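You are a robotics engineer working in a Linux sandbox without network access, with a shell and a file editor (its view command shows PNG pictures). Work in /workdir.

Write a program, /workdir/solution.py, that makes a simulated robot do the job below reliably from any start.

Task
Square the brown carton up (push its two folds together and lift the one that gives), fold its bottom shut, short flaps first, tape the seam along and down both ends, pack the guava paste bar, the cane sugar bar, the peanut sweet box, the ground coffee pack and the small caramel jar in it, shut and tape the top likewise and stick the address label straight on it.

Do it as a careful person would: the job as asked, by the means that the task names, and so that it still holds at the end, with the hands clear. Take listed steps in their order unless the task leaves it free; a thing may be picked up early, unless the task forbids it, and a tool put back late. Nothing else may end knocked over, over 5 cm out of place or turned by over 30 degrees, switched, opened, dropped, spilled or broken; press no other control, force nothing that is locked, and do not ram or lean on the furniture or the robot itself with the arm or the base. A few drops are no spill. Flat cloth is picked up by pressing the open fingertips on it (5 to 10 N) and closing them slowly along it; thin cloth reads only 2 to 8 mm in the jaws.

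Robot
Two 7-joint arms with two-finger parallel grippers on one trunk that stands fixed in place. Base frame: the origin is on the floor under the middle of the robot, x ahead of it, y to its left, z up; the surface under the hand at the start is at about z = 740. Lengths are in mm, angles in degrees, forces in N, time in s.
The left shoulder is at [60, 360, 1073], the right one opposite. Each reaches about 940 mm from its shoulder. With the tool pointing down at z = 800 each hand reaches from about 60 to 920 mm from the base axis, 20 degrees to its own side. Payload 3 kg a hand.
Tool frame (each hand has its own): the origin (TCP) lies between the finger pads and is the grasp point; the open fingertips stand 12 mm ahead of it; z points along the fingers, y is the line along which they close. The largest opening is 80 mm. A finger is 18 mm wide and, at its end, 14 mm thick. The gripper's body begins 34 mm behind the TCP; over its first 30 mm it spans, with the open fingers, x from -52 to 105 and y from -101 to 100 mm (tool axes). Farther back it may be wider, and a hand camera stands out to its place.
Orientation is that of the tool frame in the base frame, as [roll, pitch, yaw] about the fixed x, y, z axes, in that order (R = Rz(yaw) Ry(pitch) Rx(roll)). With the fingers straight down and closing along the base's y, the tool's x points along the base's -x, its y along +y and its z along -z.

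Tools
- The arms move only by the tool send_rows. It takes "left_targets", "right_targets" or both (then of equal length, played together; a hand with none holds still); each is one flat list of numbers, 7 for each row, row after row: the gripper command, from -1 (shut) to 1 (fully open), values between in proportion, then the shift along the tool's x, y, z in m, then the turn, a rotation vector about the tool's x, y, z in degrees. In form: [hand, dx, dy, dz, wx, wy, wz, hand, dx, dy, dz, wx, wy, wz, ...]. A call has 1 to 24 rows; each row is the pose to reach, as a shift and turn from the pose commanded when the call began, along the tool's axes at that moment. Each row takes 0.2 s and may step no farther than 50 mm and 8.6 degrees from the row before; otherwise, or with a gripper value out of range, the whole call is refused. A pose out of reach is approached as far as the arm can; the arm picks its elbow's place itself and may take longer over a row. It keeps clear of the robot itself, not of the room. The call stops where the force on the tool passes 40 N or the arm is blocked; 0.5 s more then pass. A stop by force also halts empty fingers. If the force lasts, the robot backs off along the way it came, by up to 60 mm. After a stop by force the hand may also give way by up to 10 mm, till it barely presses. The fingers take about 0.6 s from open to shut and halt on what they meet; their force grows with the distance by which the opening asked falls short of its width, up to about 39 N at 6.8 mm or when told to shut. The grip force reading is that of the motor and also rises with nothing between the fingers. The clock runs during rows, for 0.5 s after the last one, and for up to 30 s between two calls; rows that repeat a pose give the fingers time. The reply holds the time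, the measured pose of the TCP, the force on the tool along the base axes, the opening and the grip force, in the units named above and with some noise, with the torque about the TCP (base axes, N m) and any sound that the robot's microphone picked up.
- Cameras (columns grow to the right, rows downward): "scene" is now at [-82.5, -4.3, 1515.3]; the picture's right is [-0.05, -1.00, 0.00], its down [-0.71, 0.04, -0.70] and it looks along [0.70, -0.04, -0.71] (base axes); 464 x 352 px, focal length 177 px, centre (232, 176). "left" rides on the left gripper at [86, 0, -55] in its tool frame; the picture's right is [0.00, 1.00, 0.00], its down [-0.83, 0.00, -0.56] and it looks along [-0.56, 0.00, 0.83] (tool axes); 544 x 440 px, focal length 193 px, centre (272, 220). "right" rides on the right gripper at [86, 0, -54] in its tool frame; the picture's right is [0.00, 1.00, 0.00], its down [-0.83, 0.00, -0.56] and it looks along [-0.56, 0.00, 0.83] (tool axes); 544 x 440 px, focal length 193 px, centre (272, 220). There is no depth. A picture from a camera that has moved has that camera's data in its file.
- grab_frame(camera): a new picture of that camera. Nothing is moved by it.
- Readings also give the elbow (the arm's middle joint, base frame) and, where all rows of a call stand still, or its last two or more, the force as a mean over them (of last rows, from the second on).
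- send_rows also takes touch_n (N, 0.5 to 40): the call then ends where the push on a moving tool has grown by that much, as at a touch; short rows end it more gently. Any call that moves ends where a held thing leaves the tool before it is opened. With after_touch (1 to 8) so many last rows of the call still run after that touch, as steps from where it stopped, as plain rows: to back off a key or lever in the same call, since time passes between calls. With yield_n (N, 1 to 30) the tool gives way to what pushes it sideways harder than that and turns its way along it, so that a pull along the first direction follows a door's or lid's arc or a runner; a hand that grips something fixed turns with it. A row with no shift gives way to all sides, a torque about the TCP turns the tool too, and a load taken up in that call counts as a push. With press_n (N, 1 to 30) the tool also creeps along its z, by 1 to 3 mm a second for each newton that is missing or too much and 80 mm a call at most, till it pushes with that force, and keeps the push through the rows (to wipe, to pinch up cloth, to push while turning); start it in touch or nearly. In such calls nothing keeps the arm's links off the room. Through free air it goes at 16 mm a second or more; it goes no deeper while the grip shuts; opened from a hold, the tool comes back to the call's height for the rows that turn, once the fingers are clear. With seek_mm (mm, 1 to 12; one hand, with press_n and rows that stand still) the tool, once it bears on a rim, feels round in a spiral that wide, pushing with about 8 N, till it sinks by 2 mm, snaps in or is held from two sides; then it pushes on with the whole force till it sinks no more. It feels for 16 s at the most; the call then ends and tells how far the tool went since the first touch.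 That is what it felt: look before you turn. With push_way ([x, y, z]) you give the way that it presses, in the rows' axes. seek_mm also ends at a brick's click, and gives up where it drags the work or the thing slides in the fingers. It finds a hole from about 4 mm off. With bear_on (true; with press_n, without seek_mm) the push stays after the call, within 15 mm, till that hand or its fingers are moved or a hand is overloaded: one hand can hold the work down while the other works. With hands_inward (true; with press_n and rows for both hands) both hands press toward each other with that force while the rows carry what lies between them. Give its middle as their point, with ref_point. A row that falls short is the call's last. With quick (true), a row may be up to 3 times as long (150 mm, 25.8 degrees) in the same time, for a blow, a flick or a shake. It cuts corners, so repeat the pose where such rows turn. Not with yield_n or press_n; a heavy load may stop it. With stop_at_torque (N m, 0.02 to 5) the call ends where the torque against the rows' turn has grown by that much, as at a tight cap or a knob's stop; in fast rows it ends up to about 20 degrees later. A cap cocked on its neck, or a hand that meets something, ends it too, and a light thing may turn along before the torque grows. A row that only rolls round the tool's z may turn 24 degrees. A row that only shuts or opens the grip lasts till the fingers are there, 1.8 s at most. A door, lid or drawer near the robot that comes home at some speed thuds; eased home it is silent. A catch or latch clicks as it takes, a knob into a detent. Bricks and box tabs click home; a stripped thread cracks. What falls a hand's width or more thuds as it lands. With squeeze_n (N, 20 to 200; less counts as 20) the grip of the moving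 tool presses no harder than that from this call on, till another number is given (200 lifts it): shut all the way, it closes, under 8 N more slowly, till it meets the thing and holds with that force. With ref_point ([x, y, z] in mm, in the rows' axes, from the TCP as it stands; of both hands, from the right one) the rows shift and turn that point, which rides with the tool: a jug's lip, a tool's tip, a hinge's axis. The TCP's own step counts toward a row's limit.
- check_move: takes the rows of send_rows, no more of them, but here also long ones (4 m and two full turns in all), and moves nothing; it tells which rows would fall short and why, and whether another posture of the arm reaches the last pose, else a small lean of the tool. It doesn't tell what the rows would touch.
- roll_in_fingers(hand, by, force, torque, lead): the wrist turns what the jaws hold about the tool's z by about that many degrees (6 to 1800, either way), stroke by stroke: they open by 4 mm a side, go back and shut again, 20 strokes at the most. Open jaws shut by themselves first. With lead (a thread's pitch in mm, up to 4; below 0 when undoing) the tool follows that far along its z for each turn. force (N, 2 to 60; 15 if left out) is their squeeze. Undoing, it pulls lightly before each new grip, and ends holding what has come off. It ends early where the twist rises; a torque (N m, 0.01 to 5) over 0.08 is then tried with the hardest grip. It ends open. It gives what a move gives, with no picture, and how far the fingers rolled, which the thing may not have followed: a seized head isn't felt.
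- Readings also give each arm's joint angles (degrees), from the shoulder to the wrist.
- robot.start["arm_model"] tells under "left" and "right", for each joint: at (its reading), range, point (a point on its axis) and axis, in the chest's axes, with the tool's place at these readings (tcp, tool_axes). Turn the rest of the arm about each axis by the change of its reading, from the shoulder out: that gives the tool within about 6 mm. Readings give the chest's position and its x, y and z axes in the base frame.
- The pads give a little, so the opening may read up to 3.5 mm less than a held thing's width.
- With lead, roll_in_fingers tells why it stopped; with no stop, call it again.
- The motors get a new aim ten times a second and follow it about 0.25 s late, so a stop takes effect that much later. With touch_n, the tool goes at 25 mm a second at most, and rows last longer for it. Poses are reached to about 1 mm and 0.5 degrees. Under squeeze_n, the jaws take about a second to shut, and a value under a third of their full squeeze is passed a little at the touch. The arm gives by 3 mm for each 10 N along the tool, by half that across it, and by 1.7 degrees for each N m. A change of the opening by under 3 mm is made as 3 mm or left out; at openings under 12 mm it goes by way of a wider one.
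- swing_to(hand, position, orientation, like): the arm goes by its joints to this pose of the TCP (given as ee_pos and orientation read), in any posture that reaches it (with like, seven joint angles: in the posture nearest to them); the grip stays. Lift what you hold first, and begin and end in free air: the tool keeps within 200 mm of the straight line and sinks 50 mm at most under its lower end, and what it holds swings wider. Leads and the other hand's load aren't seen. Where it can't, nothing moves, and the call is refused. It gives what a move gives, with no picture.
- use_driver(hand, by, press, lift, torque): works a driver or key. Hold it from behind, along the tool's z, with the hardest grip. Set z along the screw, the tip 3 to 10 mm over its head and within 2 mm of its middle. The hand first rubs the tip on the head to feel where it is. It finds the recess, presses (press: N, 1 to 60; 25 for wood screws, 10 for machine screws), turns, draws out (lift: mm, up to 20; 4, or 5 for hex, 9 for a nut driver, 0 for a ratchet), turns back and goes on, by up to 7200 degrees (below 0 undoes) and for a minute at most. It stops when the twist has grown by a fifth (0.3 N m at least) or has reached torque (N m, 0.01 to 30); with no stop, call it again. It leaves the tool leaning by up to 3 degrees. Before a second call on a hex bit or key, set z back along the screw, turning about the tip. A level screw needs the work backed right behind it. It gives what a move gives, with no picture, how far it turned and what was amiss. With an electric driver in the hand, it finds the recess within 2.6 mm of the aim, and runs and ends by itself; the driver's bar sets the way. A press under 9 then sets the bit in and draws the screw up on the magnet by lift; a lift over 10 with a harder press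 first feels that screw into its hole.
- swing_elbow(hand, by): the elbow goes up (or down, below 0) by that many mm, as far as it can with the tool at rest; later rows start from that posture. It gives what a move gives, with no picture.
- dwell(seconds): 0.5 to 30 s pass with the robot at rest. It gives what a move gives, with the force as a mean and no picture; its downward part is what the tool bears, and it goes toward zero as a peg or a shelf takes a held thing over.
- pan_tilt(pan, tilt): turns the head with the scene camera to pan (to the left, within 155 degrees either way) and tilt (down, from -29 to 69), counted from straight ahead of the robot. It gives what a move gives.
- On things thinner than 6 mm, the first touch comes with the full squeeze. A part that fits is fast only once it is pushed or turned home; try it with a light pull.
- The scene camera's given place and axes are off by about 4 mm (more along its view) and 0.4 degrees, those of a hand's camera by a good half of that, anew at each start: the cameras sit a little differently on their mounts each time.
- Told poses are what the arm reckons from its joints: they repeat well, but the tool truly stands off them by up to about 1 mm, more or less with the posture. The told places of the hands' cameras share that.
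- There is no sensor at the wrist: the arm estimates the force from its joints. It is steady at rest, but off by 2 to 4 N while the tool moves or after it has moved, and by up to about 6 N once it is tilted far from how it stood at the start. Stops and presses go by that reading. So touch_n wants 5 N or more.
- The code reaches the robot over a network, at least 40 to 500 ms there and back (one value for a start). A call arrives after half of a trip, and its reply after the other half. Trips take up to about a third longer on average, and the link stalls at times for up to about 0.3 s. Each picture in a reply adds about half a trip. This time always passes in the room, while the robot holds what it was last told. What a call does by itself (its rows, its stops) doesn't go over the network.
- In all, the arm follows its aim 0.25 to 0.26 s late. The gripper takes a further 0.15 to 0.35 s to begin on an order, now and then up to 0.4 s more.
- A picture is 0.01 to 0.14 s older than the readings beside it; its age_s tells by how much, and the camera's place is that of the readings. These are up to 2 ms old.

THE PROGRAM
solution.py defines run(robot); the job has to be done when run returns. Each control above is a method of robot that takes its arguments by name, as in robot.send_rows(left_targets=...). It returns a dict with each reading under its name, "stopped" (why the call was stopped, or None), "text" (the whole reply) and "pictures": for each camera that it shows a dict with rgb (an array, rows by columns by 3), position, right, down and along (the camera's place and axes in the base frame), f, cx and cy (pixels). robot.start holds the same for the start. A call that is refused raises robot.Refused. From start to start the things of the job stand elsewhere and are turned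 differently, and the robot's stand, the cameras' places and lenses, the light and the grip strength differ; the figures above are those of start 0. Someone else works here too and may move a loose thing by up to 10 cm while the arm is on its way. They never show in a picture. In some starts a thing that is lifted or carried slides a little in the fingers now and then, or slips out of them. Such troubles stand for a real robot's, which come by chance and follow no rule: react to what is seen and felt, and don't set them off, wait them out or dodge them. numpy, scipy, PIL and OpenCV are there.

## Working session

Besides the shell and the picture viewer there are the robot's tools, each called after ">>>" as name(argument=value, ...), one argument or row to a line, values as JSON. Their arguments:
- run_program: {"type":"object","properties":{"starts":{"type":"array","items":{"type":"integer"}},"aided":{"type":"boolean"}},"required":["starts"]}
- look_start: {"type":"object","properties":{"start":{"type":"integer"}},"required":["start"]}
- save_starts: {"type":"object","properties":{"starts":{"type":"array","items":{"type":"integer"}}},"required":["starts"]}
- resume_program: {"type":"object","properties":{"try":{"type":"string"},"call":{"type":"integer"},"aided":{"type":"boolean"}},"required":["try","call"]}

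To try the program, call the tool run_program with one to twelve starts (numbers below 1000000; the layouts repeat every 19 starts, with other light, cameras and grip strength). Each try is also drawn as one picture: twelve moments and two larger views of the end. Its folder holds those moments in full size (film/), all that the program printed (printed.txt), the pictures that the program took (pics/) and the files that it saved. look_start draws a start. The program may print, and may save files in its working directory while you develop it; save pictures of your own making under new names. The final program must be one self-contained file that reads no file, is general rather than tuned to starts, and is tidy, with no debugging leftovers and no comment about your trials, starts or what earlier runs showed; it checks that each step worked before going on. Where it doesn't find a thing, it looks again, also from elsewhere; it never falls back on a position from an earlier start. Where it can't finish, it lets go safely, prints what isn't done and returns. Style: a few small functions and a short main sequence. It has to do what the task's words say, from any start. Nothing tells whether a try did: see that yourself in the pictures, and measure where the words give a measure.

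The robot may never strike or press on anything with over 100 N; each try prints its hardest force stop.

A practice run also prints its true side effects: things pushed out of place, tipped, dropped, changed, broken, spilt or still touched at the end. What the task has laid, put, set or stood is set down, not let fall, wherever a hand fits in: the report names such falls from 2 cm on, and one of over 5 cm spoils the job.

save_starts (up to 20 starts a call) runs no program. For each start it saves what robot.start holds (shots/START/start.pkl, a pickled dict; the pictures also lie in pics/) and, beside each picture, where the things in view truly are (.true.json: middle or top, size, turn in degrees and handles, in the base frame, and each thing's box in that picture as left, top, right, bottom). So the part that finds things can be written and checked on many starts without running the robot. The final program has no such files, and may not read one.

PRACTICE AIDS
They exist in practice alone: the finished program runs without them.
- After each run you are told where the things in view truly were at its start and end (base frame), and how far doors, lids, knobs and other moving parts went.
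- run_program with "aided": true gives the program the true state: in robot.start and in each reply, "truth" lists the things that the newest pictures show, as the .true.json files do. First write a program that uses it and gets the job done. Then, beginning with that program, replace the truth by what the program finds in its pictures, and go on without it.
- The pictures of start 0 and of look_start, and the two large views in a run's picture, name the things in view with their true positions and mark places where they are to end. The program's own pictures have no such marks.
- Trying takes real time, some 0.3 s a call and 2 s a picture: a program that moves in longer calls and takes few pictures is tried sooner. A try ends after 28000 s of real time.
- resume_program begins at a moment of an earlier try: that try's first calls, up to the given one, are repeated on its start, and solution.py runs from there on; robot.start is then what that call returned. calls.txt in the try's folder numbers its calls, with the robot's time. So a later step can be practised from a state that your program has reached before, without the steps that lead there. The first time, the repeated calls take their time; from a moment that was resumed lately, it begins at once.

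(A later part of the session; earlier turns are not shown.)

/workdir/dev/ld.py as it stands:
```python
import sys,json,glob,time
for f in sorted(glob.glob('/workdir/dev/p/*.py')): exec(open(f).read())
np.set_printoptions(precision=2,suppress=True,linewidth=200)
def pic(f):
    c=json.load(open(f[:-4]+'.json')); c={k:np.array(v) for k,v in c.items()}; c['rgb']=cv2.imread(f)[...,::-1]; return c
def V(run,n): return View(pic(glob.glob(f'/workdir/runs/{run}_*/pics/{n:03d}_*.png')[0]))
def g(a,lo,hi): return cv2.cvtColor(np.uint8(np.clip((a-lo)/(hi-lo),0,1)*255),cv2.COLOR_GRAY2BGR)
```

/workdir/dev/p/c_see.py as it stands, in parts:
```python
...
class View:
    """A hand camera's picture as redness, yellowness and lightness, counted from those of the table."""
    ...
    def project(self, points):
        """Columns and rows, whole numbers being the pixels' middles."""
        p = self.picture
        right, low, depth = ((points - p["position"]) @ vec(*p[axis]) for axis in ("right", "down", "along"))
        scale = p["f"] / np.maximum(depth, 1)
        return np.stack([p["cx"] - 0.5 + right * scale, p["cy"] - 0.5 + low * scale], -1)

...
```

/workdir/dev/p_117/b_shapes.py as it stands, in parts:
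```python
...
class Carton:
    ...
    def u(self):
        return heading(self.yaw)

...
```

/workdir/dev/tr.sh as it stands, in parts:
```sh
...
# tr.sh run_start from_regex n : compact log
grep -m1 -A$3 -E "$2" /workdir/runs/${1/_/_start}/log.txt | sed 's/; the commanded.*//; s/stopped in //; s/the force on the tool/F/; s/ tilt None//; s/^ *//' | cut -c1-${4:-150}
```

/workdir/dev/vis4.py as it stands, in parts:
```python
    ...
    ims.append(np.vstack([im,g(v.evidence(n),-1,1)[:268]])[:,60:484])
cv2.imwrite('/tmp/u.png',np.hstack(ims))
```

>>> run_program(
  starts=[108,109,110,111,112,113],
  aided=true,
)

```text
start 108: the program ran to its end; ended at 1016 s after 450 calls; force stops 0; side effects: none; picture: runs/118_start108/film.png
truly, at the start (base frame, mm): guava paste bar middle [599.0, 365.0, 756.0], turned -108.0 degrees; brown carton inside top [665.0, 125.0, 828.0], turned -90.0 degrees; cane sugar bar middle [688.0, 309.0, 754.0], turned -69.0 degrees; peanut sweet box middle [890.0, 330.0, 757.0], turned -9.0 degrees; ground coffee pack middle [736.0, 512.0, 759.0], turned 178.0 degrees; small caramel jar middle [615.0, 477.0, 770.0], turned -46.0 degrees; address label middle [695.0, -435.0, 815.0], turned -90.0 degrees; brown carton left bottom flap middle [620.0, 160.0, 749.0], turned to 0.0 degrees (shut 90.0, open 0.0); brown carton front bottom flap middle [616.0, 125.0, 742.0], turned to 0.0 degrees (shut 90.0, open 0.0); brown carton left wall middle [710.0, 160.0, 749.0], turned to 2.0 degrees (shut 90.0, open 0.0); brown carton back bottom flap middle [616.0, -45.0, 752.0], turned to 0.0 degrees (shut 90.0, open 0.0); brown carton left top flap middle [800.0, 160.0, 749.0], turned to 0.0 degrees (shut 90.0,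 open 0.0)
truly, at the end (base frame, mm): brown carton middle [566.0, -66.0, 792.0], turned 135.0 degrees; address label middle [595.0, -28.0, 845.0], turned -134.0 degrees; label feeder middle [721.0, -435.0, 777.0], turned -90.0 degrees; red tape gun middle [724.0, -270.0, 769.0], turned 1.0 degrees; brown carton left top flap middle [681.0, -58.0, 839.0], turned to 89.9 degrees (shut 90.0, open 0.0); brown carton right top flap middle [570.0, 54.0, 839.0], turned to 89.9 degrees (shut 90.0, open 0.0); brown carton front top flap middle [597.0, -35.0, 843.0], turned to 90.2 degrees (shut 90.0, open 0.0); brown carton back top flap middle [654.0, 31.0, 843.0], turned to 90.1 degrees (shut 90.0, open 0.0); brown carton right wall middle [539.0, 84.0, 792.0], turned to 88.2 degrees (shut 90.0, open 0.0); brown carton left wall middle [712.0, -88.0, 792.0], turned to 88.2 degrees (shut 90.0, open 0.0); brown carton back wall middle [685.0, 61.0, 792.0], turned to 91.8 degrees (shut 90.0, open 0.0)
truly, parts that move: brown carton left bottom flap turns from 90 (shut) to 0 (open) degrees: 0 at the start, 0 to 126.6 on the way, 89.7 at the end; brown carton front bottom flap turns from 90 (shut) to 0 (open) degrees: 0 at the start, -108.7 to 90.3 on the way, 90 at the end; brown carton left wall turns from 90 (shut) to 0 (open) degrees: 2 at the start, 2 to 135 on the way, 88.2 at the end; brown carton back bottom flap turns from 90 (shut) to 0 (open) degrees: 0 at the start, -91.6 to 90.3 on the way, 90 at the end; brown carton left top flap turns from 90 (shut) to 0 (open) degrees: 0 at the start, -99.5 to 126.8 on the way, 89.9 at the end; brown carton right bottom flap turns from 90 (shut) to 0 (open) degrees: -0 at the start, -0 to 123.6 on the way, 89.7 at the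 end; brown carton right wall turns from 90 (shut) to 0 (open) degrees: 2 at the start, 2 to 135 on the way, 88.2 at the end; brown carton back wall turns from 90 (shut) to 0 (open) degrees: 178 at the start, 45 to 178 on the way, 91.8 at the end

start 109: the program ran to its end; ended at 1329 s after 604 calls; force stops 1, the hardest at 40 N; side effects: none; picture: runs/118_start109/film.png
truly, at the start (base frame, mm): brown carton middle [726.0, -2.0, 742.0], turned -93.0 degrees; guava paste bar middle [571.0, 178.0, 756.0], turned -99.0 degrees; brown carton inside top [682.0, 0.0, 828.0], turned -93.0 degrees; cane sugar bar middle [662.0, 209.0, 754.0], turned -66.0 degrees; peanut sweet box middle [845.0, 184.0, 757.0], turned -68.0 degrees; ground coffee pack middle [815.0, 351.0, 759.0], turned -49.0 degrees; small caramel jar middle [576.0, 306.0, 770.0], turned -73.0 degrees; address label middle [660.0, -624.0, 815.0], turned -85.0 degrees; brown carton back bottom flap middle [622.0, -166.0, 752.0], turned to 0.0 degrees (shut 90.0, open 0.0); brown carton back wall middle [716.0, -172.0, 752.0], turned to 178.0 degrees (shut 90.0, open 0.0); red tape gun middle [741.0, -424.0, 769.0], turned 8.0 degrees; brown carton back top flap middle [810.0, -178.0, 752.0], turned to 0.0 degrees (shut 90.0, open 0.0); brown carton front bottom flap middle [633.0, 3.0, 742.0], turned to 0.0 degrees (shut 90.0, open 0.0); brown carton left bottom flap middle [639.0, 38.0, 749.0], turned to 0.0 degrees (shut 90.0, open 0.0); brown carton left wall middle [728.0, 33.0, 749.0], turned to 2.0 degrees (shut 90.0, open 0.0)
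truly, at the end (base frame, mm): brown carton middle [567.0, -89.0, 792.0], turned 136.0 degrees; guava paste bar middle [669.0, -89.0, 763.0], turned 47.0 degrees; ground coffee pack middle [645.0, -7.0, 796.0], turned 46.0 degrees; small caramel jar middle [591.0, -63.0, 773.0], turned 127.0 degrees; address label middle [660.0, -624.0, 815.0], turned -85.0 degrees; brown carton front top flap middle [591.0, -65.0, 870.0], turned to 52.2 degrees (shut 90.0, open 0.0); brown carton left top flap middle [681.0, -82.0, 840.0], turned to 88.8 degrees (shut 90.0, open 0.0); brown carton back top flap middle [667.0, 20.0, 878.0], turned to 36.1 degrees (shut 90.0, open 0.0); brown carton left wall middle [713.0, -111.0, 792.0], turned to 88.2 degrees (shut 90.0, open 0.0); brown carton right top flap middle [570.0, 30.0, 840.0], turned to 88.3 degrees (shut 90.0, open 0.0); brown carton right wall middle [539.0, 60.0, 792.0], turned to 88.2 degrees (shut 90.0, open 0.0); brown carton back wall middle [685.0, 38.0, 792.0], turned to 91.8 degrees (shut 90.0, open 0.0); red tape gun middle [880.0, -230.0, 769.0], turned 120.0 degrees; label feeder middle [686.0, -622.0, 777.0], turned -85.0 degrees
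truly, parts that move: brown carton back bottom flap turns from 90 (shut) to 0 (open) degrees: 0 at the start, -89.3 to 90.3 on the way, 90 at the end; brown carton back wall turns from 90 (shut) to 0 (open) degrees: 178 at the start, 45 to 178 on the way, 91.8 at the end; brown carton back top flap turns from 90 (shut) to 0 (open) degrees: 0 at the start, -108.9 to 90 on the way, 36.1 at the end; brown carton front bottom flap turns from 90 (shut) to 0 (open) degrees: 0 at the start, -108.7 to 90.3 on the way, 90 at the end; brown carton left bottom flap turns from 90 (shut) to 0 (open) degrees: 0 at the start, 0 to 123.1 on the way, 89.7 at the end; brown carton left wall turns from 90 (shut) to 0 (open) degrees: 2 at the start, 2 to 88.4 on the way, 88.2 at the end; brown carton left top flap turns from 90 (shut) to 0 (open) degrees: 0 at the start, -100.2 to 123.5 on the way, 88.8 at the end; brown carton front top flap turns from 90 (shut) to 0 (open) degrees: 0 at the start, -89.5 to 89.4 on the way, 52.2 at the end
Not done: tape the top; lay the label on it; press

start 110: the program ran to its end; ended at 583 s after 315 calls; force stops 0; side effects: none; picture: runs/118_start110/film.png
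truly, at the start (base frame, mm): guava paste bar middle [625.0, 439.0, 756.0], turned -43.0 degrees; brown carton inside top [609.0, 223.0, 828.0], turned -78.0 degrees; cane sugar bar middle [886.0, 426.0, 754.0], turned 6.0 degrees; peanut sweet box middle [636.0, 630.0, 757.0], turned -101.0 degrees; ground coffee pack middle [807.0, 594.0, 759.0], turned -158.0 degrees; small caramel jar middle [554.0, 548.0, 770.0], turned 88.0 degrees; address label middle [765.0, -436.0, 815.0], turned -51.0 degrees; brown carton back bottom flap middle [596.0, 47.0, 752.0], turned to 0.0 degrees (shut 90.0, open 0.0); brown carton back wall middle [687.0, 66.0, 752.0], turned to 178.0 degrees (shut 90.0, open 0.0); brown carton front bottom flap middle [561.0, 213.0, 742.0], turned to 0.0 degrees (shut 90.0, open 0.0); brown carton left bottom flap middle [557.0, 248.0, 749.0], turned to 0.0 degrees (shut 90.0, open 0.0); red tape gun middle [714.0, -205.0, 769.0], turned 12.0 degrees; brown carton back top flap middle [779.0, 85.0, 752.0], turned to 0.0 degrees (shut 90.0, open 0.0); brown carton left wall middle [645.0, 267.0, 749.0], turned to 2.0 degrees (shut 90.0, open 0.0)
truly, at the end (base frame, mm): brown carton middle [696.0, 80.0, 876.0], turned 90.0 degrees; guava paste bar middle [625.0, 439.0, 756.0], turned -43.0 degrees; brown carton inside top [610.0, 79.0, 921.0], turned 90.0 degrees; cane sugar bar middle [886.0, 426.0, 754.0], turned 6.0 degrees; peanut sweet box middle [636.0, 630.0, 757.0], turned -101.0 degrees; ground coffee pack middle [807.0, 594.0, 759.0], turned -158.0 degrees; small caramel jar middle [554.0, 548.0, 770.0], turned 88.0 degrees; address label middle [765.0, -436.0, 815.0], turned -51.0 degrees; brown carton front bottom flap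 middle [653.0, 80.0, 927.0], turned to 90.2 degrees (shut 90.0, open 0.0); brown carton back bottom flap middle [566.0, 80.0, 927.0], turned to 90.1 degrees (shut 90.0, open 0.0); brown carton back wall middle [523.0, 80.0, 876.0], turned to 90.5 degrees (shut 90.0, open 0.0); brown carton left wall middle [610.0, -42.0, 876.0], turned to 89.5 degrees (shut 90.0, open 0.0); brown carton left bottom flap middle [610.0, 1.0, 923.0], turned to 90.0 degrees (shut 90.0, open 0.0); label feeder middle [785.0, -419.0, 777.0], turned -51.0 degrees; red tape gun middle [714.0, -203.0, 769.0], turned 12.0 degrees; brown carton back top flap middle [523.0, 80.0, 783.0], turned to 0.6 degrees (shut 90.0, open 0.0)
truly, parts that move: brown carton back bottom flap turns from 90 (shut) to 0 (open) degrees: 0 at the start, -90.6 to 90.3 on the way, 90.1 at the end; brown carton back wall turns from 90 (shut) to 0 (open) degrees: 178 at the start, 45 to 178 on the way, 90.5 at the end; brown carton front bottom flap turns from 90 (shut) to 0 (open) degrees: 0 at the start, -108.1 to 90.3 on the way, 90.2 at the end; brown carton left bottom flap turns from 90 (shut) to 0 (open) degrees: 0 at the start, 0 to 127.7 on the way, 90 at the end; brown carton back top flap turns from 90 (shut) to 0 (open) degrees: 0 at the start, 0 to 1.1 on the way, 0.6 at the end; brown carton left wall turns from 90 (shut) to 0 (open) degrees: 2 at the start, 2 to 135 on the way, 89.5 at the end; brown carton left top flap turns from 90 (shut) to 0 (open) degrees: 0 at the start, 0 to 0 on the way, 0 at the end; brown carton front top flap turns from 90 (shut) to 0 (open) degrees: 0 at the start, -0.2 to 3.1 on the way, 1.1 at the end
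Not done: turn the carton over; set it straight; s

start 111: the program ran to its end; ended at 948 s after 463 calls; force stops 0; side effects: none; picture: runs/118_start111/film.png
truly, at the start (base frame, mm): brown carton middle [683.0, 55.0, 742.0], turned -86.0 degrees; guava paste bar middle [630.0, 424.0, 756.0], turned 46.0 degrees; brown carton inside top [639.0, 52.0, 828.0], turned -86.0 degrees; cane sugar bar middle [720.0, 303.0, 754.0], turned -178.0 degrees; peanut sweet box middle [870.0, 240.0, 757.0], turned 106.0 degrees; ground coffee pack middle [594.0, 288.0, 759.0], turned -52.0 degrees; small caramel jar middle [847.0, 346.0, 770.0], turned 140.0 degrees; address label middle [715.0, -531.0, 815.0], turned -100.0 degrees; brown carton back bottom flap middle [602.0, -121.0, 752.0], turned to 0.0 degrees (shut 90.0, open 0.0); brown carton back wall middle [695.0, -115.0, 752.0], turned to 178.0 degrees (shut 90.0, open 0.0); brown carton back top flap middle [789.0, -108.0, 752.0], turned to 0.0 degrees (shut 90.0, open 0.0); brown carton left bottom flap middle [591.0, 83.0, 749.0], turned to 0.0 degrees (shut 90.0, open 0.0); brown carton front bottom flap middle [590.0, 48.0, 742.0], turned to 0.0 degrees (shut 90.0, open 0.0); brown carton left wall middle [681.0, 90.0, 749.0], turned to 2.0 degrees (shut 90.0, open 0.0); red tape gun middle [764.0, -387.0, 769.0], turned 1.0 degrees; brown carton front top flap middle [777.0, 62.0, 742.0], turned to 0.0 degrees (shut 90.0, open 0.0)
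truly, at the end (base frame, mm): brown carton middle [571.0, -94.0, 792.0], turned 134.0 degrees; address label middle [603.0, -54.0, 845.0], turned -136.0 degrees; brown carton left top flap middle [685.0, -89.0, 839.0], turned to 89.9 degrees (shut 90.0, open 0.0); brown carton front top flap middle [601.0, -64.0, 843.0], turned to 90.2 degrees (shut 90.0, open 0.0); red tape gun middle [765.0, -391.0, 769.0], turned -1.0 degrees; brown carton left wall middle [716.0, -118.0, 792.0], turned to 88.0 degrees (shut 90.0, open 0.0); label feeder middle [742.0, -536.0, 777.0], turned -100.0 degrees; brown carton right top flap middle [576.0, 26.0, 839.0], turned to 89.9 degrees (shut 90.0, open 0.0); brown carton right wall middle [545.0, 56.0, 792.0], turned to 88.0 degrees (shut 90.0, open 0.0); brown carton back top flap middle [660.0, 1.0, 843.0], turned to 90.1 degrees (shut 90.0, open 0.0); brown carton back wall middle [690.0, 31.0, 792.0], turned to 92.0 degrees (shut 90.0, open 0.0)
truly, parts that move: brown carton back bottom flap turns from 90 (shut) to 0 (open) degrees: 0 at the start, -90.2 to 90.3 on the way, 90 at the end; brown carton back wall turns from 90 (shut) to 0 (open) degrees: 178 at the start, 45 to 178 on the way, 92 at the end; brown carton back top flap turns from 90 (shut) to 0 (open) degrees: 0 at the start, -109.1 to 90.3 on the way, 90.1 at the end; brown carton left bottom flap turns from 90 (shut) to 0 (open) degrees: 0 at the start, 0 to 127.9 on the way, 89.7 at the end; brown carton front bottom flap turns from 90 (shut) to 0 (open) degrees: 0 at the start, -108.4 to 90.3 on the way, 90 at the end; brown carton left wall turns from 90 (shut) to 0 (open) degrees: 2 at the start, 2 to 135 on the way, 88 at the end; brown carton front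 top flap turns from 90 (shut) to 0 (open) degrees: 0 at the start, -90.2 to 90.3 on the way, 90.2 at the end; brown carton left top flap turns from 90 (shut) to 0 (open) degrees: 0 at the start, -99.8 to 122.6 on the way, 89.9 at the end

start 112: the program ran to its end; ended at 1373 s after 640 calls; force stops 0; side effects: none; picture: runs/118_start112/film.png
truly, at the start (base frame, mm): guava paste bar middle [888.0, 256.0, 756.0], turned 135.0 degrees; brown carton inside top [665.0, 75.0, 828.0], turned -90.0 degrees; cane sugar bar middle [648.0, 271.0, 754.0], turned -12.0 degrees; peanut sweet box middle [821.0, 438.0, 757.0], turned -116.0 degrees; ground coffee pack middle [712.0, 410.0, 759.0], turned -14.0 degrees; small caramel jar middle [658.0, 490.0, 770.0], turned -168.0 degrees; address label middle [695.0, -485.0, 815.0], turned -90.0 degrees; brown carton back bottom flap middle [616.0, -95.0, 752.0], turned to 0.0 degrees (shut 90.0, open 0.0); brown carton right bottom flap middle [620.0, -130.0, 745.0], turned to -0.0 degrees (shut 90.0, open 0.0); brown carton front bottom flap middle [616.0, 75.0, 742.0], turned to 0.0 degrees (shut 90.0, open 0.0); brown carton left bottom flap middle [620.0, 110.0, 749.0], turned to 0.0 degrees (shut 90.0, open 0.0); brown carton back wall middle [710.0, -95.0, 752.0], turned to 178.0 degrees (shut 90.0, open 0.0); brown carton left wall middle [710.0, 110.0, 749.0], turned to 2.0 degrees (shut 90.0, open 0.0); brown carton back top flap middle [804.0, -95.0, 752.0], turned to 0.0 degrees (shut 90.0, open 0.0); brown carton front top flap middle [804.0, 75.0, 742.0], turned to 0.0 degrees (shut 90.0, open 0.0); brown carton left top flap middle [800.0, 110.0, 749.0], turned to 0.0 degrees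 (shut 90.0, open 0.0)
truly, at the end (base frame, mm): brown carton middle [574.0, -89.0, 792.0], turned 136.0 degrees; address label middle [606.0, -54.0, 845.0], turned -135.0 degrees; red tape gun middle [722.0, -301.0, 769.0], turned 1.0 degrees; brown carton left top flap middle [690.0, -80.0, 839.0], turned to 89.9 degrees (shut 90.0, open 0.0); label feeder middle [722.0, -485.0, 777.0], turned -90.0 degrees; brown carton front top flap middle [603.0, -57.0, 843.0], turned to 90.2 degrees (shut 90.0, open 0.0); brown carton left wall middle [722.0, -110.0, 792.0], turned to 89.8 degrees (shut 90.0, open 0.0); brown carton right top flap middle [577.0, 29.0, 839.0], turned to 89.9 degrees (shut 90.0, open 0.0); brown carton back top flap middle [664.0, 6.0, 843.0], turned to 90.1 degrees (shut 90.0, open 0.0); brown carton right wall middle [546.0, 59.0, 792.0], turned to 89.8 degrees (shut 90.0, open 0.0); brown carton back wall middle [693.0, 37.0, 792.0], turned to 90.2 degrees (shut 90.0, open 0.0)
truly, parts that move: brown carton back bottom flap turns from 90 (shut) to 0 (open) degrees: 0 at the start, -89.9 to 90.3 on the way, 90 at the end; brown carton right bottom flap turns from 90 (shut) to 0 (open) degrees: -0 at the start, -0 to 124.5 on the way, 89.7 at the end; brown carton front bottom flap turns from 90 (shut) to 0 (open) degrees: 0 at the start, -108.5 to 90.3 on the way, 90 at the end; brown carton left bottom flap turns from 90 (shut) to 0 (open) degrees: 0 at the start, 0 to 124.7 on the way, 89.7 at the end; brown carton back wall turns from 90 (shut) to 0 (open) degrees: 178 at the start, 45 to 178 on the way, 90.2 at the end; brown carton left wall turns from 90 (shut) to 0 (open) degrees: 2 at the start, 2 to 135 on the way, 89.8 at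 the end; brown carton back top flap turns from 90 (shut) to 0 (open) degrees: 0 at the start, -112.4 to 90.3 on the way, 90.1 at the end; brown carton front top flap turns from 90 (shut) to 0 (open) degrees: 0 at the start, -90 to 90.3 on the way, 90.2 at the end

start 113: the program ran to its end; ended at 1926 s after 910 calls; force stops 0; side effects: none; picture: runs/118_start113/film.png
truly, at the start (base frame, mm): guava paste bar middle [610.0, 280.0, 756.0], turned -88.0 degrees; brown carton inside top [619.0, 70.0, 828.0], turned -87.0 degrees; cane sugar bar middle [705.0, 280.0, 754.0], turned -88.0 degrees; peanut sweet box middle [867.0, 281.0, 757.0], turned 126.0 degrees; ground coffee pack middle [736.0, 390.0, 759.0], turned 148.0 degrees; small caramel jar middle [571.0, 403.0, 770.0], turned -113.0 degrees; address label middle [695.0, -485.0, 815.0], turned -90.0 degrees; brown carton back bottom flap middle [577.0, -102.0, 752.0], turned to 0.0 degrees (shut 90.0, open 0.0); brown carton back wall middle [671.0, -98.0, 752.0], turned to 178.0 degrees (shut 90.0, open 0.0); brown carton front bottom flap middle [570.0, 68.0, 742.0], turned to 0.0 degrees (shut 90.0, open 0.0); brown carton left bottom flap middle [572.0, 103.0, 749.0], turned to 0.0 degrees (shut 90.0, open 0.0); brown carton back top flap middle [765.0, -93.0, 752.0], turned to 0.0 degrees (shut 90.0, open 0.0); red tape gun middle [724.0, -316.0, 769.0], turned 2.0 degrees; brown carton left wall middle [662.0, 107.0, 749.0], turned to 2.0 degrees (shut 90.0, open 0.0); brown carton front top flap middle [757.0, 76.0, 742.0], turned to 0.0 degrees (shut 90.0, open 0.0); brown carton left top flap middle [752.0, 111.0, 749.0], turned to 0.0 degrees (shut 90.0,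 open 0.0)
truly, at the end (base frame, mm): brown carton middle [576.0, -79.0, 792.0], turned 138.0 degrees; cane sugar bar middle [579.0, 27.0, 761.0], turned 39.0 degrees; address label middle [695.0, -485.0, 815.0], turned -90.0 degrees; brown carton right top flap middle [518.0, 90.0, 867.0], turned to -50.5 degrees (shut 90.0, open 0.0); red tape gun middle [730.0, -294.0, 769.0], turned 2.0 degrees; label feeder middle [721.0, -485.0, 777.0], turned -90.0 degrees; brown carton left top flap middle [692.0, -67.0, 839.0], turned to 90.0 degrees (shut 90.0, open 0.0); brown carton front top flap middle [605.0, -47.0, 843.0], turned to 90.3 degrees (shut 90.0, open 0.0); brown carton left wall middle [724.0, -96.0, 792.0], turned to 89.6 degrees (shut 90.0, open 0.0); brown carton back top flap middle [663.0, 18.0, 843.0], turned to 90.3 degrees (shut 90.0, open 0.0); brown carton right wall middle [543.0, 68.0, 792.0], turned to 89.6 degrees (shut 90.0, open 0.0); brown carton back wall middle [692.0, 50.0, 792.0], turned to 90.4 degrees (shut 90.0, open 0.0)
truly, parts that move: brown carton back bottom flap turns from 90 (shut) to 0 (open) degrees: 0 at the start, -90.3 to 90.4 on the way, 90 at the end; brown carton back wall turns from 90 (shut) to 0 (open) degrees: 178 at the start, 45 to 178 on the way, 90.4 at the end; brown carton front bottom flap turns from 90 (shut) to 0 (open) degrees: 0 at the start, -109 to 90.3 on the way, 90 at the end; brown carton left bottom flap turns from 90 (shut) to 0 (open) degrees: 0 at the start, 0 to 128.5 on the way, 89.8 at the end; brown carton back top flap turns from 90 (shut) to 0 (open) degrees: 0 at the start, -108.4 to 90.3 on the way, 90.3 at the end; brown carton left wall turns from 90 (shut) to 0 (open) degrees: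 2 at the start, 2 to 135 on the way, 89.6 at the end; brown carton front top flap turns from 90 (shut) to 0 (open) degrees: 0 at the start, -89.3 to 90.3 on the way, 90.3 at the end; brown carton left top flap turns from 90 (shut) to 0 (open) degrees: 0 at the start, -99.4 to 102.3 on the way, 90 at the end
Not done: tape the top; lay the label on it; press
```

```bash
cd /workdir/dev; for s in 108 109 110 111 112 113; do echo == $s; grep "^FAIL" ../runs/118_start$s/log.txt | sed 's/move><genexpr>>play>call>call//; s/the commanded pose is now.*@/@/' | cut -c1-190 | uniq -c | head -14; done; grep -h "FELT room" ../runs/118_*/log.txt | awk '$NF<3' | sort | uniq -c
```

```text
== 108
== 109
      1 FAIL 2 square the carton up Failed stopped in row 7 (right hand): the force on the tool passed its limit at 40 N (the readings are from after the stop); @ square_up>open_out>>require
      1 FAIL 13 pack the cane sugar bar Failed something is in the way of the fingers @ pack>lift_goods>take>require
      1 FAIL 16 pack the small caramel jar Slipped it slipped out of the fingers @ pack>
      1 FAIL 19 tape the top Slipped it slipped out of the fingers @ tape_shut>tape_far_end>swing>go>call>call
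      7 FAIL 19 tape the top Refused it found no way there; nothing moved @ tape_shut>lay_out_for_taping>shift_gun>hold_gun>approach>approach>swing>go>call>call>f>call>_answer
== 110
      1 FAIL 8 turn the carton over Slipped it slipped out of the fingers @ turn_over>shift_carton>carry_between>
      7 FAIL 8 turn the carton over Refused it found no way there; nothing moved @ turn_over>shift_carton>swing>go>call>call>f>call>_answer
== 111
== 112
      1 FAIL 12 pack the guava paste bar Slipped it slipped out of the fingers @ pack>bring_into_the_open>lift_goods>shift>
      5 FAIL 12 pack the guava paste bar Refused it found no way there; nothing moved @ pack>lift_goods>approach>approach>swing>go>call>call>f>call>_answer
== 113
      8 FAIL 19 tape the top Failed an end is not taped @ tape_shut>check_tape>require
```

```bash
cd /workdir/dev; L=../runs/118_start110/log.txt; n=$(grep -n "^STEP 8" $L | head -1 | cut -d: -f1); sed -n "$n,+32p" $L | cut -c1-230; echo; L=../runs/118_start109/log.txt; n=$(grep -n "^FAIL 19" $L | head -1 | cut -d: -f1); sed -n "$((n-8)),+36p" $L | cut -c1-200
```

```text
STEP 8 turn the carton over n=150 t=319
  151 t321 shift_carton>swing l[592 189 1030] F[-2 -1 0] w80.0 q[-2 4 20 120 -2 56 -69]
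  152 t324 shift_carton>swing r[646 -108 1030] F[1 0 -1] w40.0 q[29 18 -7 101 3 61 -70]
  153 t325 turn_over>shift_carton l[590 189 990] F[0 0 0] w49.9 r[646 -108 991] F[0 0 0] w49.9
  154 t326 shift_carton>carry_between l[591 189 917] F[-1 1 3] w49.9 r[646 -109 918] F[0 0 0] w49.9
  155 t328 shift_carton>carry_between l[591 176 917] F[-2 1 -2] w49.9 r[646 -94 916] F[-1 0 -1] w49.9
  156 t329 shift_carton>carry_between l[591 174 917] F[-5 12 0] w50.5 r[647 -94 916] F[4 -11 -1] w50.5
  157 t332 shift_carton>carry_between l[690 192 917] F[0 8 1] w50.5 r[535 -30 916] F[-3 -8 0] w50.5
  158 t332 shift_carton>carry_between l[691 191 917] F[-1 1 0] w50.2 r[533 -31 916] F[-1 -1 0] w49.9 stopped in row 1 (right hand): the held thing left the tool; the commanded pose is now the measured one
FAIL 8 turn the carton over Slipped it slipped out of the fingers @ turn_over>shift_carton>carry_between>move><genexpr>>play>call>call
    bbf=90 fbf=90 ftf=2 lbf=90 lw=90 rbf=90
PRINT Trouble at 'turn the carton over': it slipped out of the fingers
  162 t334 let_go>grip r[533 -31 916] F[0 0 0] w49.9
  163 t337 let_go>withdraw r[500 -54 1080] F[1 0 -2] w49.9
  164 t341 let_go>withdraw r[619 -330 1080] F[0 0 -1] w49.9
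  165 t342 park>swing r[620 -330 1100] F[0 0 0] w49.9 q[25 1 -22 113 0 66 3]
  166 t344 let_go>grip l[691 191 917] F[-2 1 0] w49.9
  167 t346 let_go>withdraw l[653 201 1080] F[1 2 0] w49.9
  168 t348 let_go>withdraw l[620 330 1080] F[0 -1 0] w49.9
  169 t352 park>swing l[619 330 1100] F[-1 0 -2] w49.9 q[-15 1 18 113 0 66 3]
  170 t355 measure_carton>swing l[600 260 1190] F[-1 1 0] w49.9 q[1 -4 2 108 23 76 -92]
  171 t359 measure_carton>swing r[600 -180 1190] F[0 -2 0] w49.9 q[29 -2 -16 106 22 72 -84]
FIT 172 card 0.90 bottom up 673 188 21.4 c46 flaps [42 109 59 126] | true in [610 79 921] yaw 90.0 bw [523 80 876] bbf=90 fbf=90 ftf=1 lbf=90 lw=90 rbf=90
STEP 8 turn the carton over n=173 t=359
  174 t363 shift_carton>swing l[527 227 1029] F[-1 3 -1] w49.9 q[10 -8 6 134 1 54 -8]
  175 t363 shift_carton>swing r[600 -179 1190] F[0 -2 0] w49.9 q[29 -3 -16 107 22 72 -84]
  176 t364 swing>withdraw r[562 -193 1200] F[0 -1 0] w49.9
  177 t367 swing>withdraw r[620 -330 1199] F[0 -1 -2] w49.9
  178 t370 shift_carton>swing r[620 -330 1100] F[0 0 0] w49.9 q[23 1 -20 113 1 66 3]
  179 t370 shift_carton>swing r[620 -330 1100] F[0 0 0] w49.9 q[23 1 -20 113 1 66 3]
FAIL 8 turn the carton over Refused it found no way there; nothing moved @ turn_over>shift_carton>swing>go>call>call>f>call>_answer
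    bbf=90 fbf=90 ftf=1 lbf=90 lw=90 rbf=90
PRINT Trouble at 'turn the carton over': it found no way there; nothing moved

FELT room tape g 8
  433 t999 hold_gun>take r[685 -446 804] F[0 -3 0] w40.3
  434 t1002 hold_gun>take r[701 -448 769] F[1 -1 -1] w40.3
  435 t1004 take>grip r[701 -448 769] F[2 -1 0] w22.0
  436 t1006 tape_shut>take_gun r[701 -448 799] F[1 1 -6] w22.0
  437 t1008 tape_shut>take_gun r[702 -447 1068] F[1 1 -4] w22.0
  438 t1013 tape_shut>tape_far_end r[779 -287 1129] F[2 2 -4] w22.0
  439 t1015 tape_far_end>swing r[813 -230 1057] F[4 1 -2] w0.0 q[-20 31 28 94 71 40 -89] heard: thud
FAIL 19 tape the top Slipped it slipped out of the fingers @ tape_shut>tape_far_end>swing>go>call>call
    bbf=90 btf=36 fbf=90 ftf=52 lbf=90 ltf=89 lw=88 rbf=90 rtf=88
PRINT Trouble at 'tape the top': it slipped out of the fingers
  443 t1019 let_go>grip r[811 -230 1061] F[3 2 0] w30.0
  444 t1021 let_go>withdraw r[771 -236 1160] F[2 3 1] w30.0
  445 t1024 let_go>withdraw r[620 -330 1157] F[3 2 1] w30.0
  446 t1027 park>swing r[620 -330 1100] F[-1 0 -2] w30.0 q[-12 1 16 113 0 66 3]
  447 t1029 let_go>grip l[682 130 1013] F[0 1 -1] w50.0
  448 t1031 let_go>withdraw l[644 143 1113] F[1 0 0] w50.0
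  449 t1034 let_go>withdraw l[620 330 1113] F[-1 -1 -1] w50.0
  450 t1037 park>swing l[620 330 1100] F[0 1 0] w50.0 q[17 1 -14 113 0 66 3]
  451 t1040 measure_carton>swing l[600 194 1190] F[1 3 -2] w50.0 q[20 -3 -10 107 22 73 -86]
  452 t1043 measure_carton>swing r[600 -246 1190] F[0 -1 1] w30.0 q[3 -4 2 108 23 76 -91]
FIT 453 card 0.96 upright 627 -26 -44.5 c93 flaps [83 84 38 53] | true in [628 -28 748] yaw 136.0 bw [685 38 792] bbf=90 btf=36 fbf=90 ftf=52 lbf=90 ltf=89 lw=88 rbf=90 rtf=88
STEP 19 tape the top n=454 t=1043
  455 t1048 lookouts>swing r[620 -330 1100] F[0 -1 -2] w30.0 q[1 1 2 113 0 66 3]
FIT 456 tape gun 0.82 941 -303 121 | err -1.2 -1.0 1.2 tilt 0
FIT 456 tape gun 0.94 932 -292 -58 | err -9.8 10.0 -177.6 tilt 0
FIT 456 tape gun 0.82 941 -303 121 | err -1.2 -1.0 1.2 tilt 0
  457 t1048 approach>swing r[620 -330 1100] F[0 -1 -2] w30.0 q[1 1 2 113 0 66 3]
  458 t1058 swing>withdraw r[580 -332 1200] F[0 -2 -2] w30.0
  459 t1059 swing>withdraw r[620 -330 1200] F[-1 0 -1] w30.0
  460 t1061 approach>swing r[620 -330 1100] F[-1 -1 -2] w30.0 q[1 1 2 113 0 66 3]
  461 t1061 approach>swing r[620 -330 1100] F[-1 -1 -2] w30.0 q[1 1 2 113 0 66 3]
FAIL 19 tape the top Refused it found no way there; nothing moved @ tape_shut>lay_out_for_taping>shift_gun>hold_gun>approach>approach>swing>go>call>call>f>call>_answer
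    bbf=90 btf=36 fbf=90 ftf=52 lbf=90 ltf=89 lw=88 rbf=90 rtf=88
PRINT Trouble at 'tape the top': it found no way there; nothing moved
  465 t1065 let_go>grip r[620 -330 1100] F[-1 -1 -1] w30.0
  466 t1067 let_go>withdraw r[580 -332 1199] F[1 0 0] w30.0
```

```bash
cd /workdir/dev; L=../runs/118_start112/log.txt; n=$(grep -n "^STEP 12" $L | head -1 | cut -d: -f1); sed -n "$n,+62p" $L | grep -v measure_carton | cut -c1-190; echo; L=../runs/118_start113/log.txt; grep "FELT\|^STEP 1[89]\|^STEP 7" $L | grep -v room | tr '\n' ';' | cut -c1-1500
```

```text
STEP 12 pack the guava paste bar n=210 t=487
  211 t492 lookouts>swing l[620 330 1101] F[2 -1 0] w50.0 q[6 1 -2 113 0 66 3]
FIT 212 guava pa 0.91 889 258 -44 | err 0.8 2.0 0.5 tilt 0
  213 t500 approach>swing l[832 314 961] F[1 0 -2] w50.0 q[4 37 -5 90 52 36 98]
  214 t502 approach>approach l[832 314 870] F[2 0 -1] w67.9
FIT 215 guava pa 1.00 888 257 -45 | err 0.2 1.0 0.3 tilt 0
FELT room guava  64
  216 t504 lift_goods>take l[870 274 800] F[2 2 -2] w67.9
  217 t507 lift_goods>take l[889 257 768] F[1 -1 -1] w67.9
  218 t509 take>grip l[889 257 768] F[1 -1 -1] w47.9
  219 t511 bring_into_the_open>lift_goods l[888 257 807] F[2 0 -3] w0.0 stopped in row 4 (left hand): the held thing left the tool; the commanded pose is now the measured one
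FAIL 12 pack the guava paste bar Slipped it slipped out of the fingers @ pack>bring_into_the_open>lift_goods>shift>move><genexpr>>play>call>call
    bbf=90 btf=-57 fbf=90 ftf=-45 lbf=90 ltf=-50 lw=90 rbf=90 rtf=-51
PRINT Trouble at 'pack the guava paste bar': it slipped out of the fingers
  223 t514 let_go>grip r[600 -244 1189] F[-1 0 0] w50.0
  224 t515 let_go>withdraw r[561 -253 1200] F[1 0 0] w50.0
  225 t517 let_go>withdraw r[620 -330 1200] F[-1 1 -1] w50.0
  226 t521 park>swing r[620 -330 1099] F[0 0 0] w50.0 q[2 1 1 113 0 66 3]
  227 t523 let_go>grip l[889 257 808] F[2 0 -3] w30.1
  228 t527 let_go>withdraw l[888 257 1079] F[3 -1 -1] w30.1
  229 t531 let_go>withdraw l[620 330 1080] F[2 1 -2] w30.1
  230 t534 park>swing l[620 330 1100] F[2 0 -1] w30.1 q[12 1 -9 113 0 66 3]
FIT 233 card 0.99 upright 638 -25 -44.9 c92 flaps [-53 -52 -60 -50] | true in [634 -28 748] yaw 136.0 bw [694 35 792] bbf=90 btf=-57 fbf=90 ftf=-45 lbf=90 ltf=-50 lw=90 rbf=90 rtf=-51
STEP 12 pack the guava paste bar n=234 t=540
  235 t545 lookouts>swing l[620 330 1100] F[2 0 -1] w30.1 q[10 1 -7 113 0 66 3]
FIT 236 guava pa 0.92 890 258 -44 | err 2.0 0.5 0.5 tilt 0
  237 t553 approach>swing l[833 313 961] F[2 -2 -2] w30.1 q[5 37 -5 89 53 36 98]
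  238 t554 approach>approach l[833 314 870] F[2 0 0] w67.9
FIT 239 guava pa 1.00 889 257 -44 | err 1.0 0.0 0.9 tilt 0
FELT room guava  64
  240 t556 lift_goods>take l[872 274 801] F[3 -1 -2] w67.9
  241 t559 lift_goods>take l[888 257 768] F[2 0 -1] w67.9
  242 t561 take>grip l[888 257 768] F[2 0 -1] w47.9
  243 t563 bring_into_the_open>lift_goods l[889 258 808] F[2 -1 -4] w47.9
  244 t564 pack>bring_into_the_open l[888 257 857] F[2 0 -3] w47.9
  245 t566 bring_into_the_open>carry l[799 258 958] F[3 -1 -4] w47.9
  246 t566 carry>swing l[799 258 958] F[3 -1 -4] w47.9 q[10 32 -3 98 56 29 99]
  247 t568 swing>withdraw l[759 263 1080] F[2 1 -4] w47.9
  248 t570 swing>withdraw l[621 330 1080] F[3 0 -2] w47.9
  249 t574 carry>swing l[620 330 1100] F[1 0 -2] w47.9 q[9 1 -6 113 0 66 3]
  250 t577 carry>swing l[780 610 977] F[1 0 -3] w47.9 q[4 43 -22 78 -27 56 -87]
  251 t579 bring_into_the_open>carry l[780 610 860] F[2 -1 -3] w47.9
  252 t580 bring_into_the_open>set_down l[780 610 829] F[0 0 -3] w47.9
  253 t583 set_down>lower l[780 611 768] F[1 0 0] w47.9
  254 t585 set_down>grip l[780 611 767] F[1 1 0] w57.7
  255 t587 bring_into_the_open>set_down l[780 610 967] F[-2 0 -2] w57.7
  256 t590 lookouts>swing l[620 330 1100] F[2 1 0] w57.7 q[6 1 -3 113 0 66 3]
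FIT 257 guava pa 0.80 781 609 -101 | err 0.2 1.2 -9.9 tilt 0
  258 t595 approach>swing l[776 587 990] F[1 -1 -1] w57.7 q[-15 39 0 75 -10 62 -112]
  259 t596 approach>approach l[777 588 900] F[2 1 0] w67.9
FIT 260 guava pa 1.00 723 723 -138 | err -57.8 115.2 -47.4 tilt 0
  261 t599 approach>swing l[706 708 990] F[2 0 -2] w67.9 q[-27 32 -1 87 -2 51 -165]
  262 t601 approach>approach l[706 708 901] F[-1 0 -2] w67.9
FIT 263 guava pa 1.00 737 862 -171 | err -43.8 254.2 -80.4 tilt 0
  264 t604 approach>swing l[714 859 990] F[1 -1 -1] w67.9 q[-42 58 9 42 -3 71 -209]
  265 t606 approach>approach l[715 859 900] F[1 0 -1] w67.9
FIT 266 guava pa 0.99 841 856 -135 | err 60.2 248.2 -43.6 tilt 0
  267 t606 approach>swing l[715 859 900] F[1 0 -1] w67.9 q[-43 62 9 49 -3 60 -209]
  268 t609 swing>withdraw l[714 857 1035] F[0 0 -2] w67.9 left hand out of reach, approached as far as the arm can: row 8 (row 8: joint 7 at its end (1 is at the shoulder); short by 10.0 mm 
  269 t615 swing>withdraw l[631 389 1073] F[1 -1 -1] w67.9
  270 t616 swing>withdraw l[619 330 1080] F[2 1 -1] w67.9

STEP 7 tape the bottom n=111 t=231;FELT feel_wall 137.3;FELT feel_top -1.2;FELT taped 1.00;FELT taped 1.00;FELT taped 1.00;STEP 18 fold the long top flaps n=320 t=670;STEP 19 tape the top n=338 t=710;FELT feel_wall 140.1;FELT feel_top -1.6;FELT taped 0.00;STEP 19 tape the top n=410 t=866;FELT feel_wall 143.9;FELT feel_top 1.0;FELT taped 0.00;STEP 19 tape the top n=482 t=1019;FELT feel_wall 147.7;FELT feel_top 0.4;FELT taped 0.00;STEP 19 tape the top n=554 t=1174;FELT feel_wall 149.2;FELT feel_top -0.8;FELT taped 0.00;STEP 19 tape the top n=626 t=1325;FELT feel_wall 151.0;FELT feel_top 0.5;FELT taped 0.00;STEP 19 tape the top n=698 t=1478;FELT feel_wall 150.1;FELT feel_top -1.6;FELT taped 0.00;STEP 19 tape the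 top n=770 t=1629;FELT feel_wall 153.5;FELT feel_top 0.6;FELT taped 0.00;STEP 19 tape the top n=842 t=1780;FELT feel_wall 152.5;FELT feel_top -1.8;FELT taped 0.00;
```

```bash
cd /workdir/dev; L=../runs/118_start113/log.txt; n=$(grep -n "^STEP 17" $L | head -1 | cut -d: -f1); sed -n "$n,+16p" $L | cut -c1-210; grep "^FIT.*card" $L | sed -n '8,16p' | cut -c1-190; ls ../runs/118_start113/fit3*jpg
```

```text
STEP 17 fold the short top flaps n=307 t=641
  308 t644 fold_short_flaps>swing l[484 134 999] F[0 0 0] w61.8 q[33 -6 -5 137 0 49 -19]
  309 t645 shut_short_flaps>fold_short_flaps l[484 134 874] F[-3 5 2] w50.0
  310 t648 fold_short_flaps>swing r[778 -179 999] F[-1 0 -1] w50.2 q[13 39 2 71 -1 69 -118]
  311 t650 shut_short_flaps>fold_short_flaps r[779 -180 874] F[-1 0 -1] w50.2
  312 t656 shut_short_flaps>fold_short_flaps l[574 38 899] F[1 2 0] w49.7 r[688 -84 900] F[-2 -2 2] w50.2
  313 t660 shut_short_flaps>fold_short_flaps l[584 27 842] F[1 2 1] w49.7 r[677 -71 847] F[-9 1 11] w49.4
  314 t661 shut_short_flaps>fold_short_flaps l[582 29 836] F[1 2 1] w49.7 r[680 -71 848] F[-1 0 5] w50.0 stopped in row 4 (right hand): the force on the tool changed by as much as was asked; the commanded pose 
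  315 t664 shut_short_flaps>fold_short_flaps l[575 37 961] F[1 0 0] w49.7 r[689 -84 958] F[-2 0 -1] w50.2
  316 t666 shut_short_flaps>fold_short_flaps l[622 133 1012] F[0 2 -2] w49.7 r[604 -213 1013] F[-1 0 0] w50.2
  317 t668 measure_carton>swing l[600 197 1189] F[0 1 1] w49.7 q[11 -3 -1 107 23 73 -86]
  318 t670 measure_carton>swing r[600 -244 1190] F[-1 0 -1] w50.2 q[2 -4 2 108 23 76 -90]
FIT 319 card 0.98 upright 627 -11 -40.8 c92 flaps [64 64 -54 -45] | true in [626 -12 748] yaw 140.0 bw [681 55 792] bbf=90 btf=-54 fbf=90 ftf=-44 lbf=90 ltf=57 lw=90 rbf=90 rtf=-50
STEP 18 fold the long top flaps n=320 t=670
  321 t673 fold_long_flaps>swing l[692 65 1014] F[2 0 0] w49.7 q[18 31 6 83 5 68 -109]
  322 t676 fold_long_flaps>swing r[503 -155 1013] F[1 0 -1] w50.2 q[13 -10 11 142 9 39 -32]
  323 t677 shut_long_flaps>fold_long_flaps l[669 37 908] F[2 1 0] w79.9
FIT 110 card 0.98 bottom up 612 -6 -44.1 c91 flaps [91 91 35 52] | true in [610 -8 921] yaw 136.0 bw [549 -70 876] bbf=52 btf=1 fbf=36 ftf=1 lbf=87 lw=90 rbf=88
FIT 169 card 0.98 bottom up 618 -11 -43.4 c91 flaps [90 90 49 107] | true in [616 -12 921] yaw 137.0 bw [556 -75 876] bbf=90 btf=1 fbf=90 ftf=2 lbf=90 lw=90 rbf=90
FIT 199 card 0.99 upright 618 -8 -90.8 c90 flaps [-3 0 1 0] | true in [616 -10 748] yaw 89.0 bw [703 -10 792] bbf=90 fbf=90 ftf=1 lbf=90 lw=90 rbf=90
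FIT 210 card 0.99 upright 627 -25 -44.7 c92 flaps [-1 -1 1 0] | true in [625 -27 748] yaw 136.0 bw [686 36 793] bbf=90 fbf=90 lbf=90 lw=90 rbf=90
FIT 218 card 0.98 upright 628 -24 -45.5 c92 flaps [-2 -2 -56 -44] | true in [627 -24 748] yaw 136.0 bw [687 39 792] bbf=90 btf=-54 fbf=90 ftf=-44 lbf=90 lw=90 rbf=90
FIT 226 card 0.98 upright 631 -23 -46.8 c92 flaps [-52 -50 -54 -47] | true in [628 -25 748] yaw 134.0 bw [690 36 792] bbf=90 btf=-54 fbf=90 ftf=-44 lbf=90 ltf=-50 lw=90 rbf=90 rtf=-50
FIT 319 card 0.98 upright 627 -11 -40.8 c92 flaps [64 64 -54 -45] | true in [626 -12 748] yaw 140.0 bw [681 55 792] bbf=90 btf=-54 fbf=90 ftf=-44 lbf=90 ltf=57 lw=90 rbf=90 rtf=-50
FIT 337 card 0.99 upright 631 -9 -42.6 c89 flaps [91 91 37 41] | true in [632 -13 748] yaw 138.0 bw [689 52 792] bbf=90 btf=35 fbf=90 ftf=52 lbf=90 ltf=88 lw=90 rbf=90 rtf=-50
FIT 390 card 0.99 upright 630 -9 -43.4 c89 flaps [90 90 73 46] | true in [632 -13 748] yaw 138.0 bw [689 52 792] bbf=90 btf=90 fbf=90 ftf=90 lbf=90 ltf=90 lw=90 rbf=90 rtf=-50
../runs/118_start113/fit319_card.jpg
../runs/118_start113/fit337_card.jpg
../runs/118_start113/fit390_card.jpg
```

```bash
cd /workdir/dev; L=../runs/118_start109/log.txt; n=$(grep -n "^FAIL 2" $L | head -1 | cut -d: -f1); sed -n "$((n-13)),+48p" $L | grep -v "let_go\|park>\|measure_carton" | cut -c1-170
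```

```text
  49 t97 open_out>swing l[591 135 914] F[1 0 1] w61.0 q[8 18 15 121 -7 42 -62]
  50 t100 open_out>swing r[579 -286 925] F[0 1 -2] w60.0 q[10 17 -2 115 1 67 -34]
  51 t101 square_up>open_out l[590 134 785] F[-1 1 -1] w49.9 r[578 -287 796] F[0 -1 -1] w80.0
  52 t103 square_up>open_out l[592 135 752] F[0 0 0] w49.9 r[578 -285 766] F[0 0 -1] w80.0
  53 t104 square_up>open_out l[592 123 753] F[2 2 0] w49.9 r[578 -274 766] F[1 -2 -3] w80.0
  54 t107 open_out>press r[580 -258 765] F[1 -24 -1] w80.2
  55 t109 open_out>rub r[580 -257 773] F[1 -25 0] w80.2
  56 t111 open_out>rub r[580 -255 785] F[-1 -25 1] w80.2
  57 t113 open_out>rub r[580 -251 806] F[0 -26 3] w80.2
  58 t115 open_out>rub r[580 -244 832] F[1 -18 5] w80.2
  59 t117 open_out>rub r[580 -235 856] F[-1 -12 5] w80.0
  60 t123 square_up>open_out l[594 155 758] F[-4 22 14] w49.9 r[581 -136 921] F[1 -15 9] w80.0
  61 t126 square_up>open_out l[594 152 757] F[0 3 1] w49.9 r[580 -125 918] F[-1 -4 1] w80.0 stopped in row 7 (right hand): the force on the tool passed its limit at 40 N 
FAIL 2 square the carton up Failed stopped in row 7 (right hand): the force on the tool passed its limit at 40 N (the readings are from after the stop); the commanded pos
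    lw=88
PRINT Trouble at 'square the carton up': stopped in row 7 (right hand): the force on the tool passed its limit at 40 N (the readings are from after the stop); the command
STEP 2 square the carton up n=72 t=149
FIT 75 card 0.97 lying 573 -76 -1.5 c30 flaps [0 0 0 0] | true in [532 2 828] yaw -93.0 bw [569 -152 821] lw=26
  77 t159 open_out>swing l[579 140 913] F[2 0 1] w49.9 q[7 16 16 124 -7 41 -64]
  78 t161 open_out>swing r[556 -260 993] F[0 0 -1] w80.0 q[23 9 -13 116 4 75 -32]
  79 t163 square_up>open_out l[578 138 784] F[0 0 1] w49.9 r[556 -259 863] F[-2 1 -2] w80.0
  80 t165 square_up>open_out l[579 140 754] F[0 1 0] w49.9 r[556 -260 834] F[1 1 -1] w80.0
  81 t166 square_up>open_out l[578 130 754] F[0 5 -1] w49.9 r[556 -249 834] F[0 -3 2] w80.0
  82 t168 open_out>rub r[558 -238 848] F[0 -13 4] w80.0
  83 t174 square_up>open_out l[582 157 759] F[-2 17 12] w49.9 r[560 -132 914] F[0 -9 3] w80.0
  84 t176 square_up>open_out l[582 158 758] F[-1 20 11] w49.9 r[560 -119 917] F[1 -10 9] w80.0
  85 t179 open_out>press r[560 -118 916] F[-2 -10 18] w80.2
  86 t180 square_up>overbend l[579 166 769] F[0 0 -2] w49.9
  87 t184 square_up>overbend l[584 302 1039] F[-1 0 0] w49.9
  88 t187 square_up>overbend r[562 -64 907] F[4 1 12] w80.0
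  89 t190 square_up>overbend r[561 -23 872] F[2 0 -2] w80.0
  90 t193 overbend>press r[561 -22 866] F[-8 -1 20] w80.0
  91 t198 square_up>overbend r[559 -186 904] F[0 1 4] w79.9
  92 t200 square_up>overbend r[558 -184 1063] F[2 0 -3] w80.0
FIT 95 card 0.97 lying 576 -52 0.9 c68 flaps [0 0 0 0] | true in [530 -20 828] yaw -90.0 bw [575 -83 903] lw=68
STEP 3 stand it bottom up n=96 t=204
```

```bash
cd /workdir/dev; cat > /tmp/t.py <<'E'
from ld import *
ims=[]
for s in range(19):
    p=pic(f'/workdir/shots/{s}/pics/000_scene.png'); v=View.__new__(View); v.picture=p
    x,y=np.meshgrid(np.arange(1350,400,-5.),np.arange(900,-900,-5.),indexing='ij')
    im=cv2.remap(np.ascontiguousarray(p['rgb'][...,::-1]),np.float32(v.project(np.dstack([x,y,0*x+740]))),None,cv2.INTER_LINEAR)
    for yy in (650,-690): im[:,int((900-yy)/5)]=(255,255,0)
    for xx in (520,1220): im[int((1350-xx)/5)]=(255,255,0)
    cv2.putText(im,str(s),(3,14),0,.5,(255,255,255)); ims.append(im)
ims.append(ims[0]*0)
cv2.imwrite('/tmp/u.png',np.vstack([np.hstack(ims[i:i+4]) for i in range(0,20,4)]))
E
PYTHONPATH=. python3 /tmp/t.py; grep -h "set_down>lower" ../runs/118_*/log.txt ../runs/114_*/log.txt| awk '{print $6}' | tr -d ']' | sort -n | uniq -c | tr '\n' ';'
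```

```text
      3 764;      2 768;      1 769;      2 774;      1 775;      4 776;      5 777;      2 788;      6 789;      3 790;      3 791;      2 792;      8 803;      1 804;      2 805;      2 814;      4 815;      2 816;Traceback (most recent call last):
  File "/tmp/t.py", line 1, in <module>
    from ld import *
  File "/workdir/dev/ld.py", line 2, in <module>
    for f in sorted(glob.glob('/workdir/dev/p/*.py')): exec(open(f).read())
                                                       ~~~~^^^^^^^^^^^^^^^^
  File "<string>", line 12, in <module>
ModuleNotFoundError: No module named 'cv2'
```

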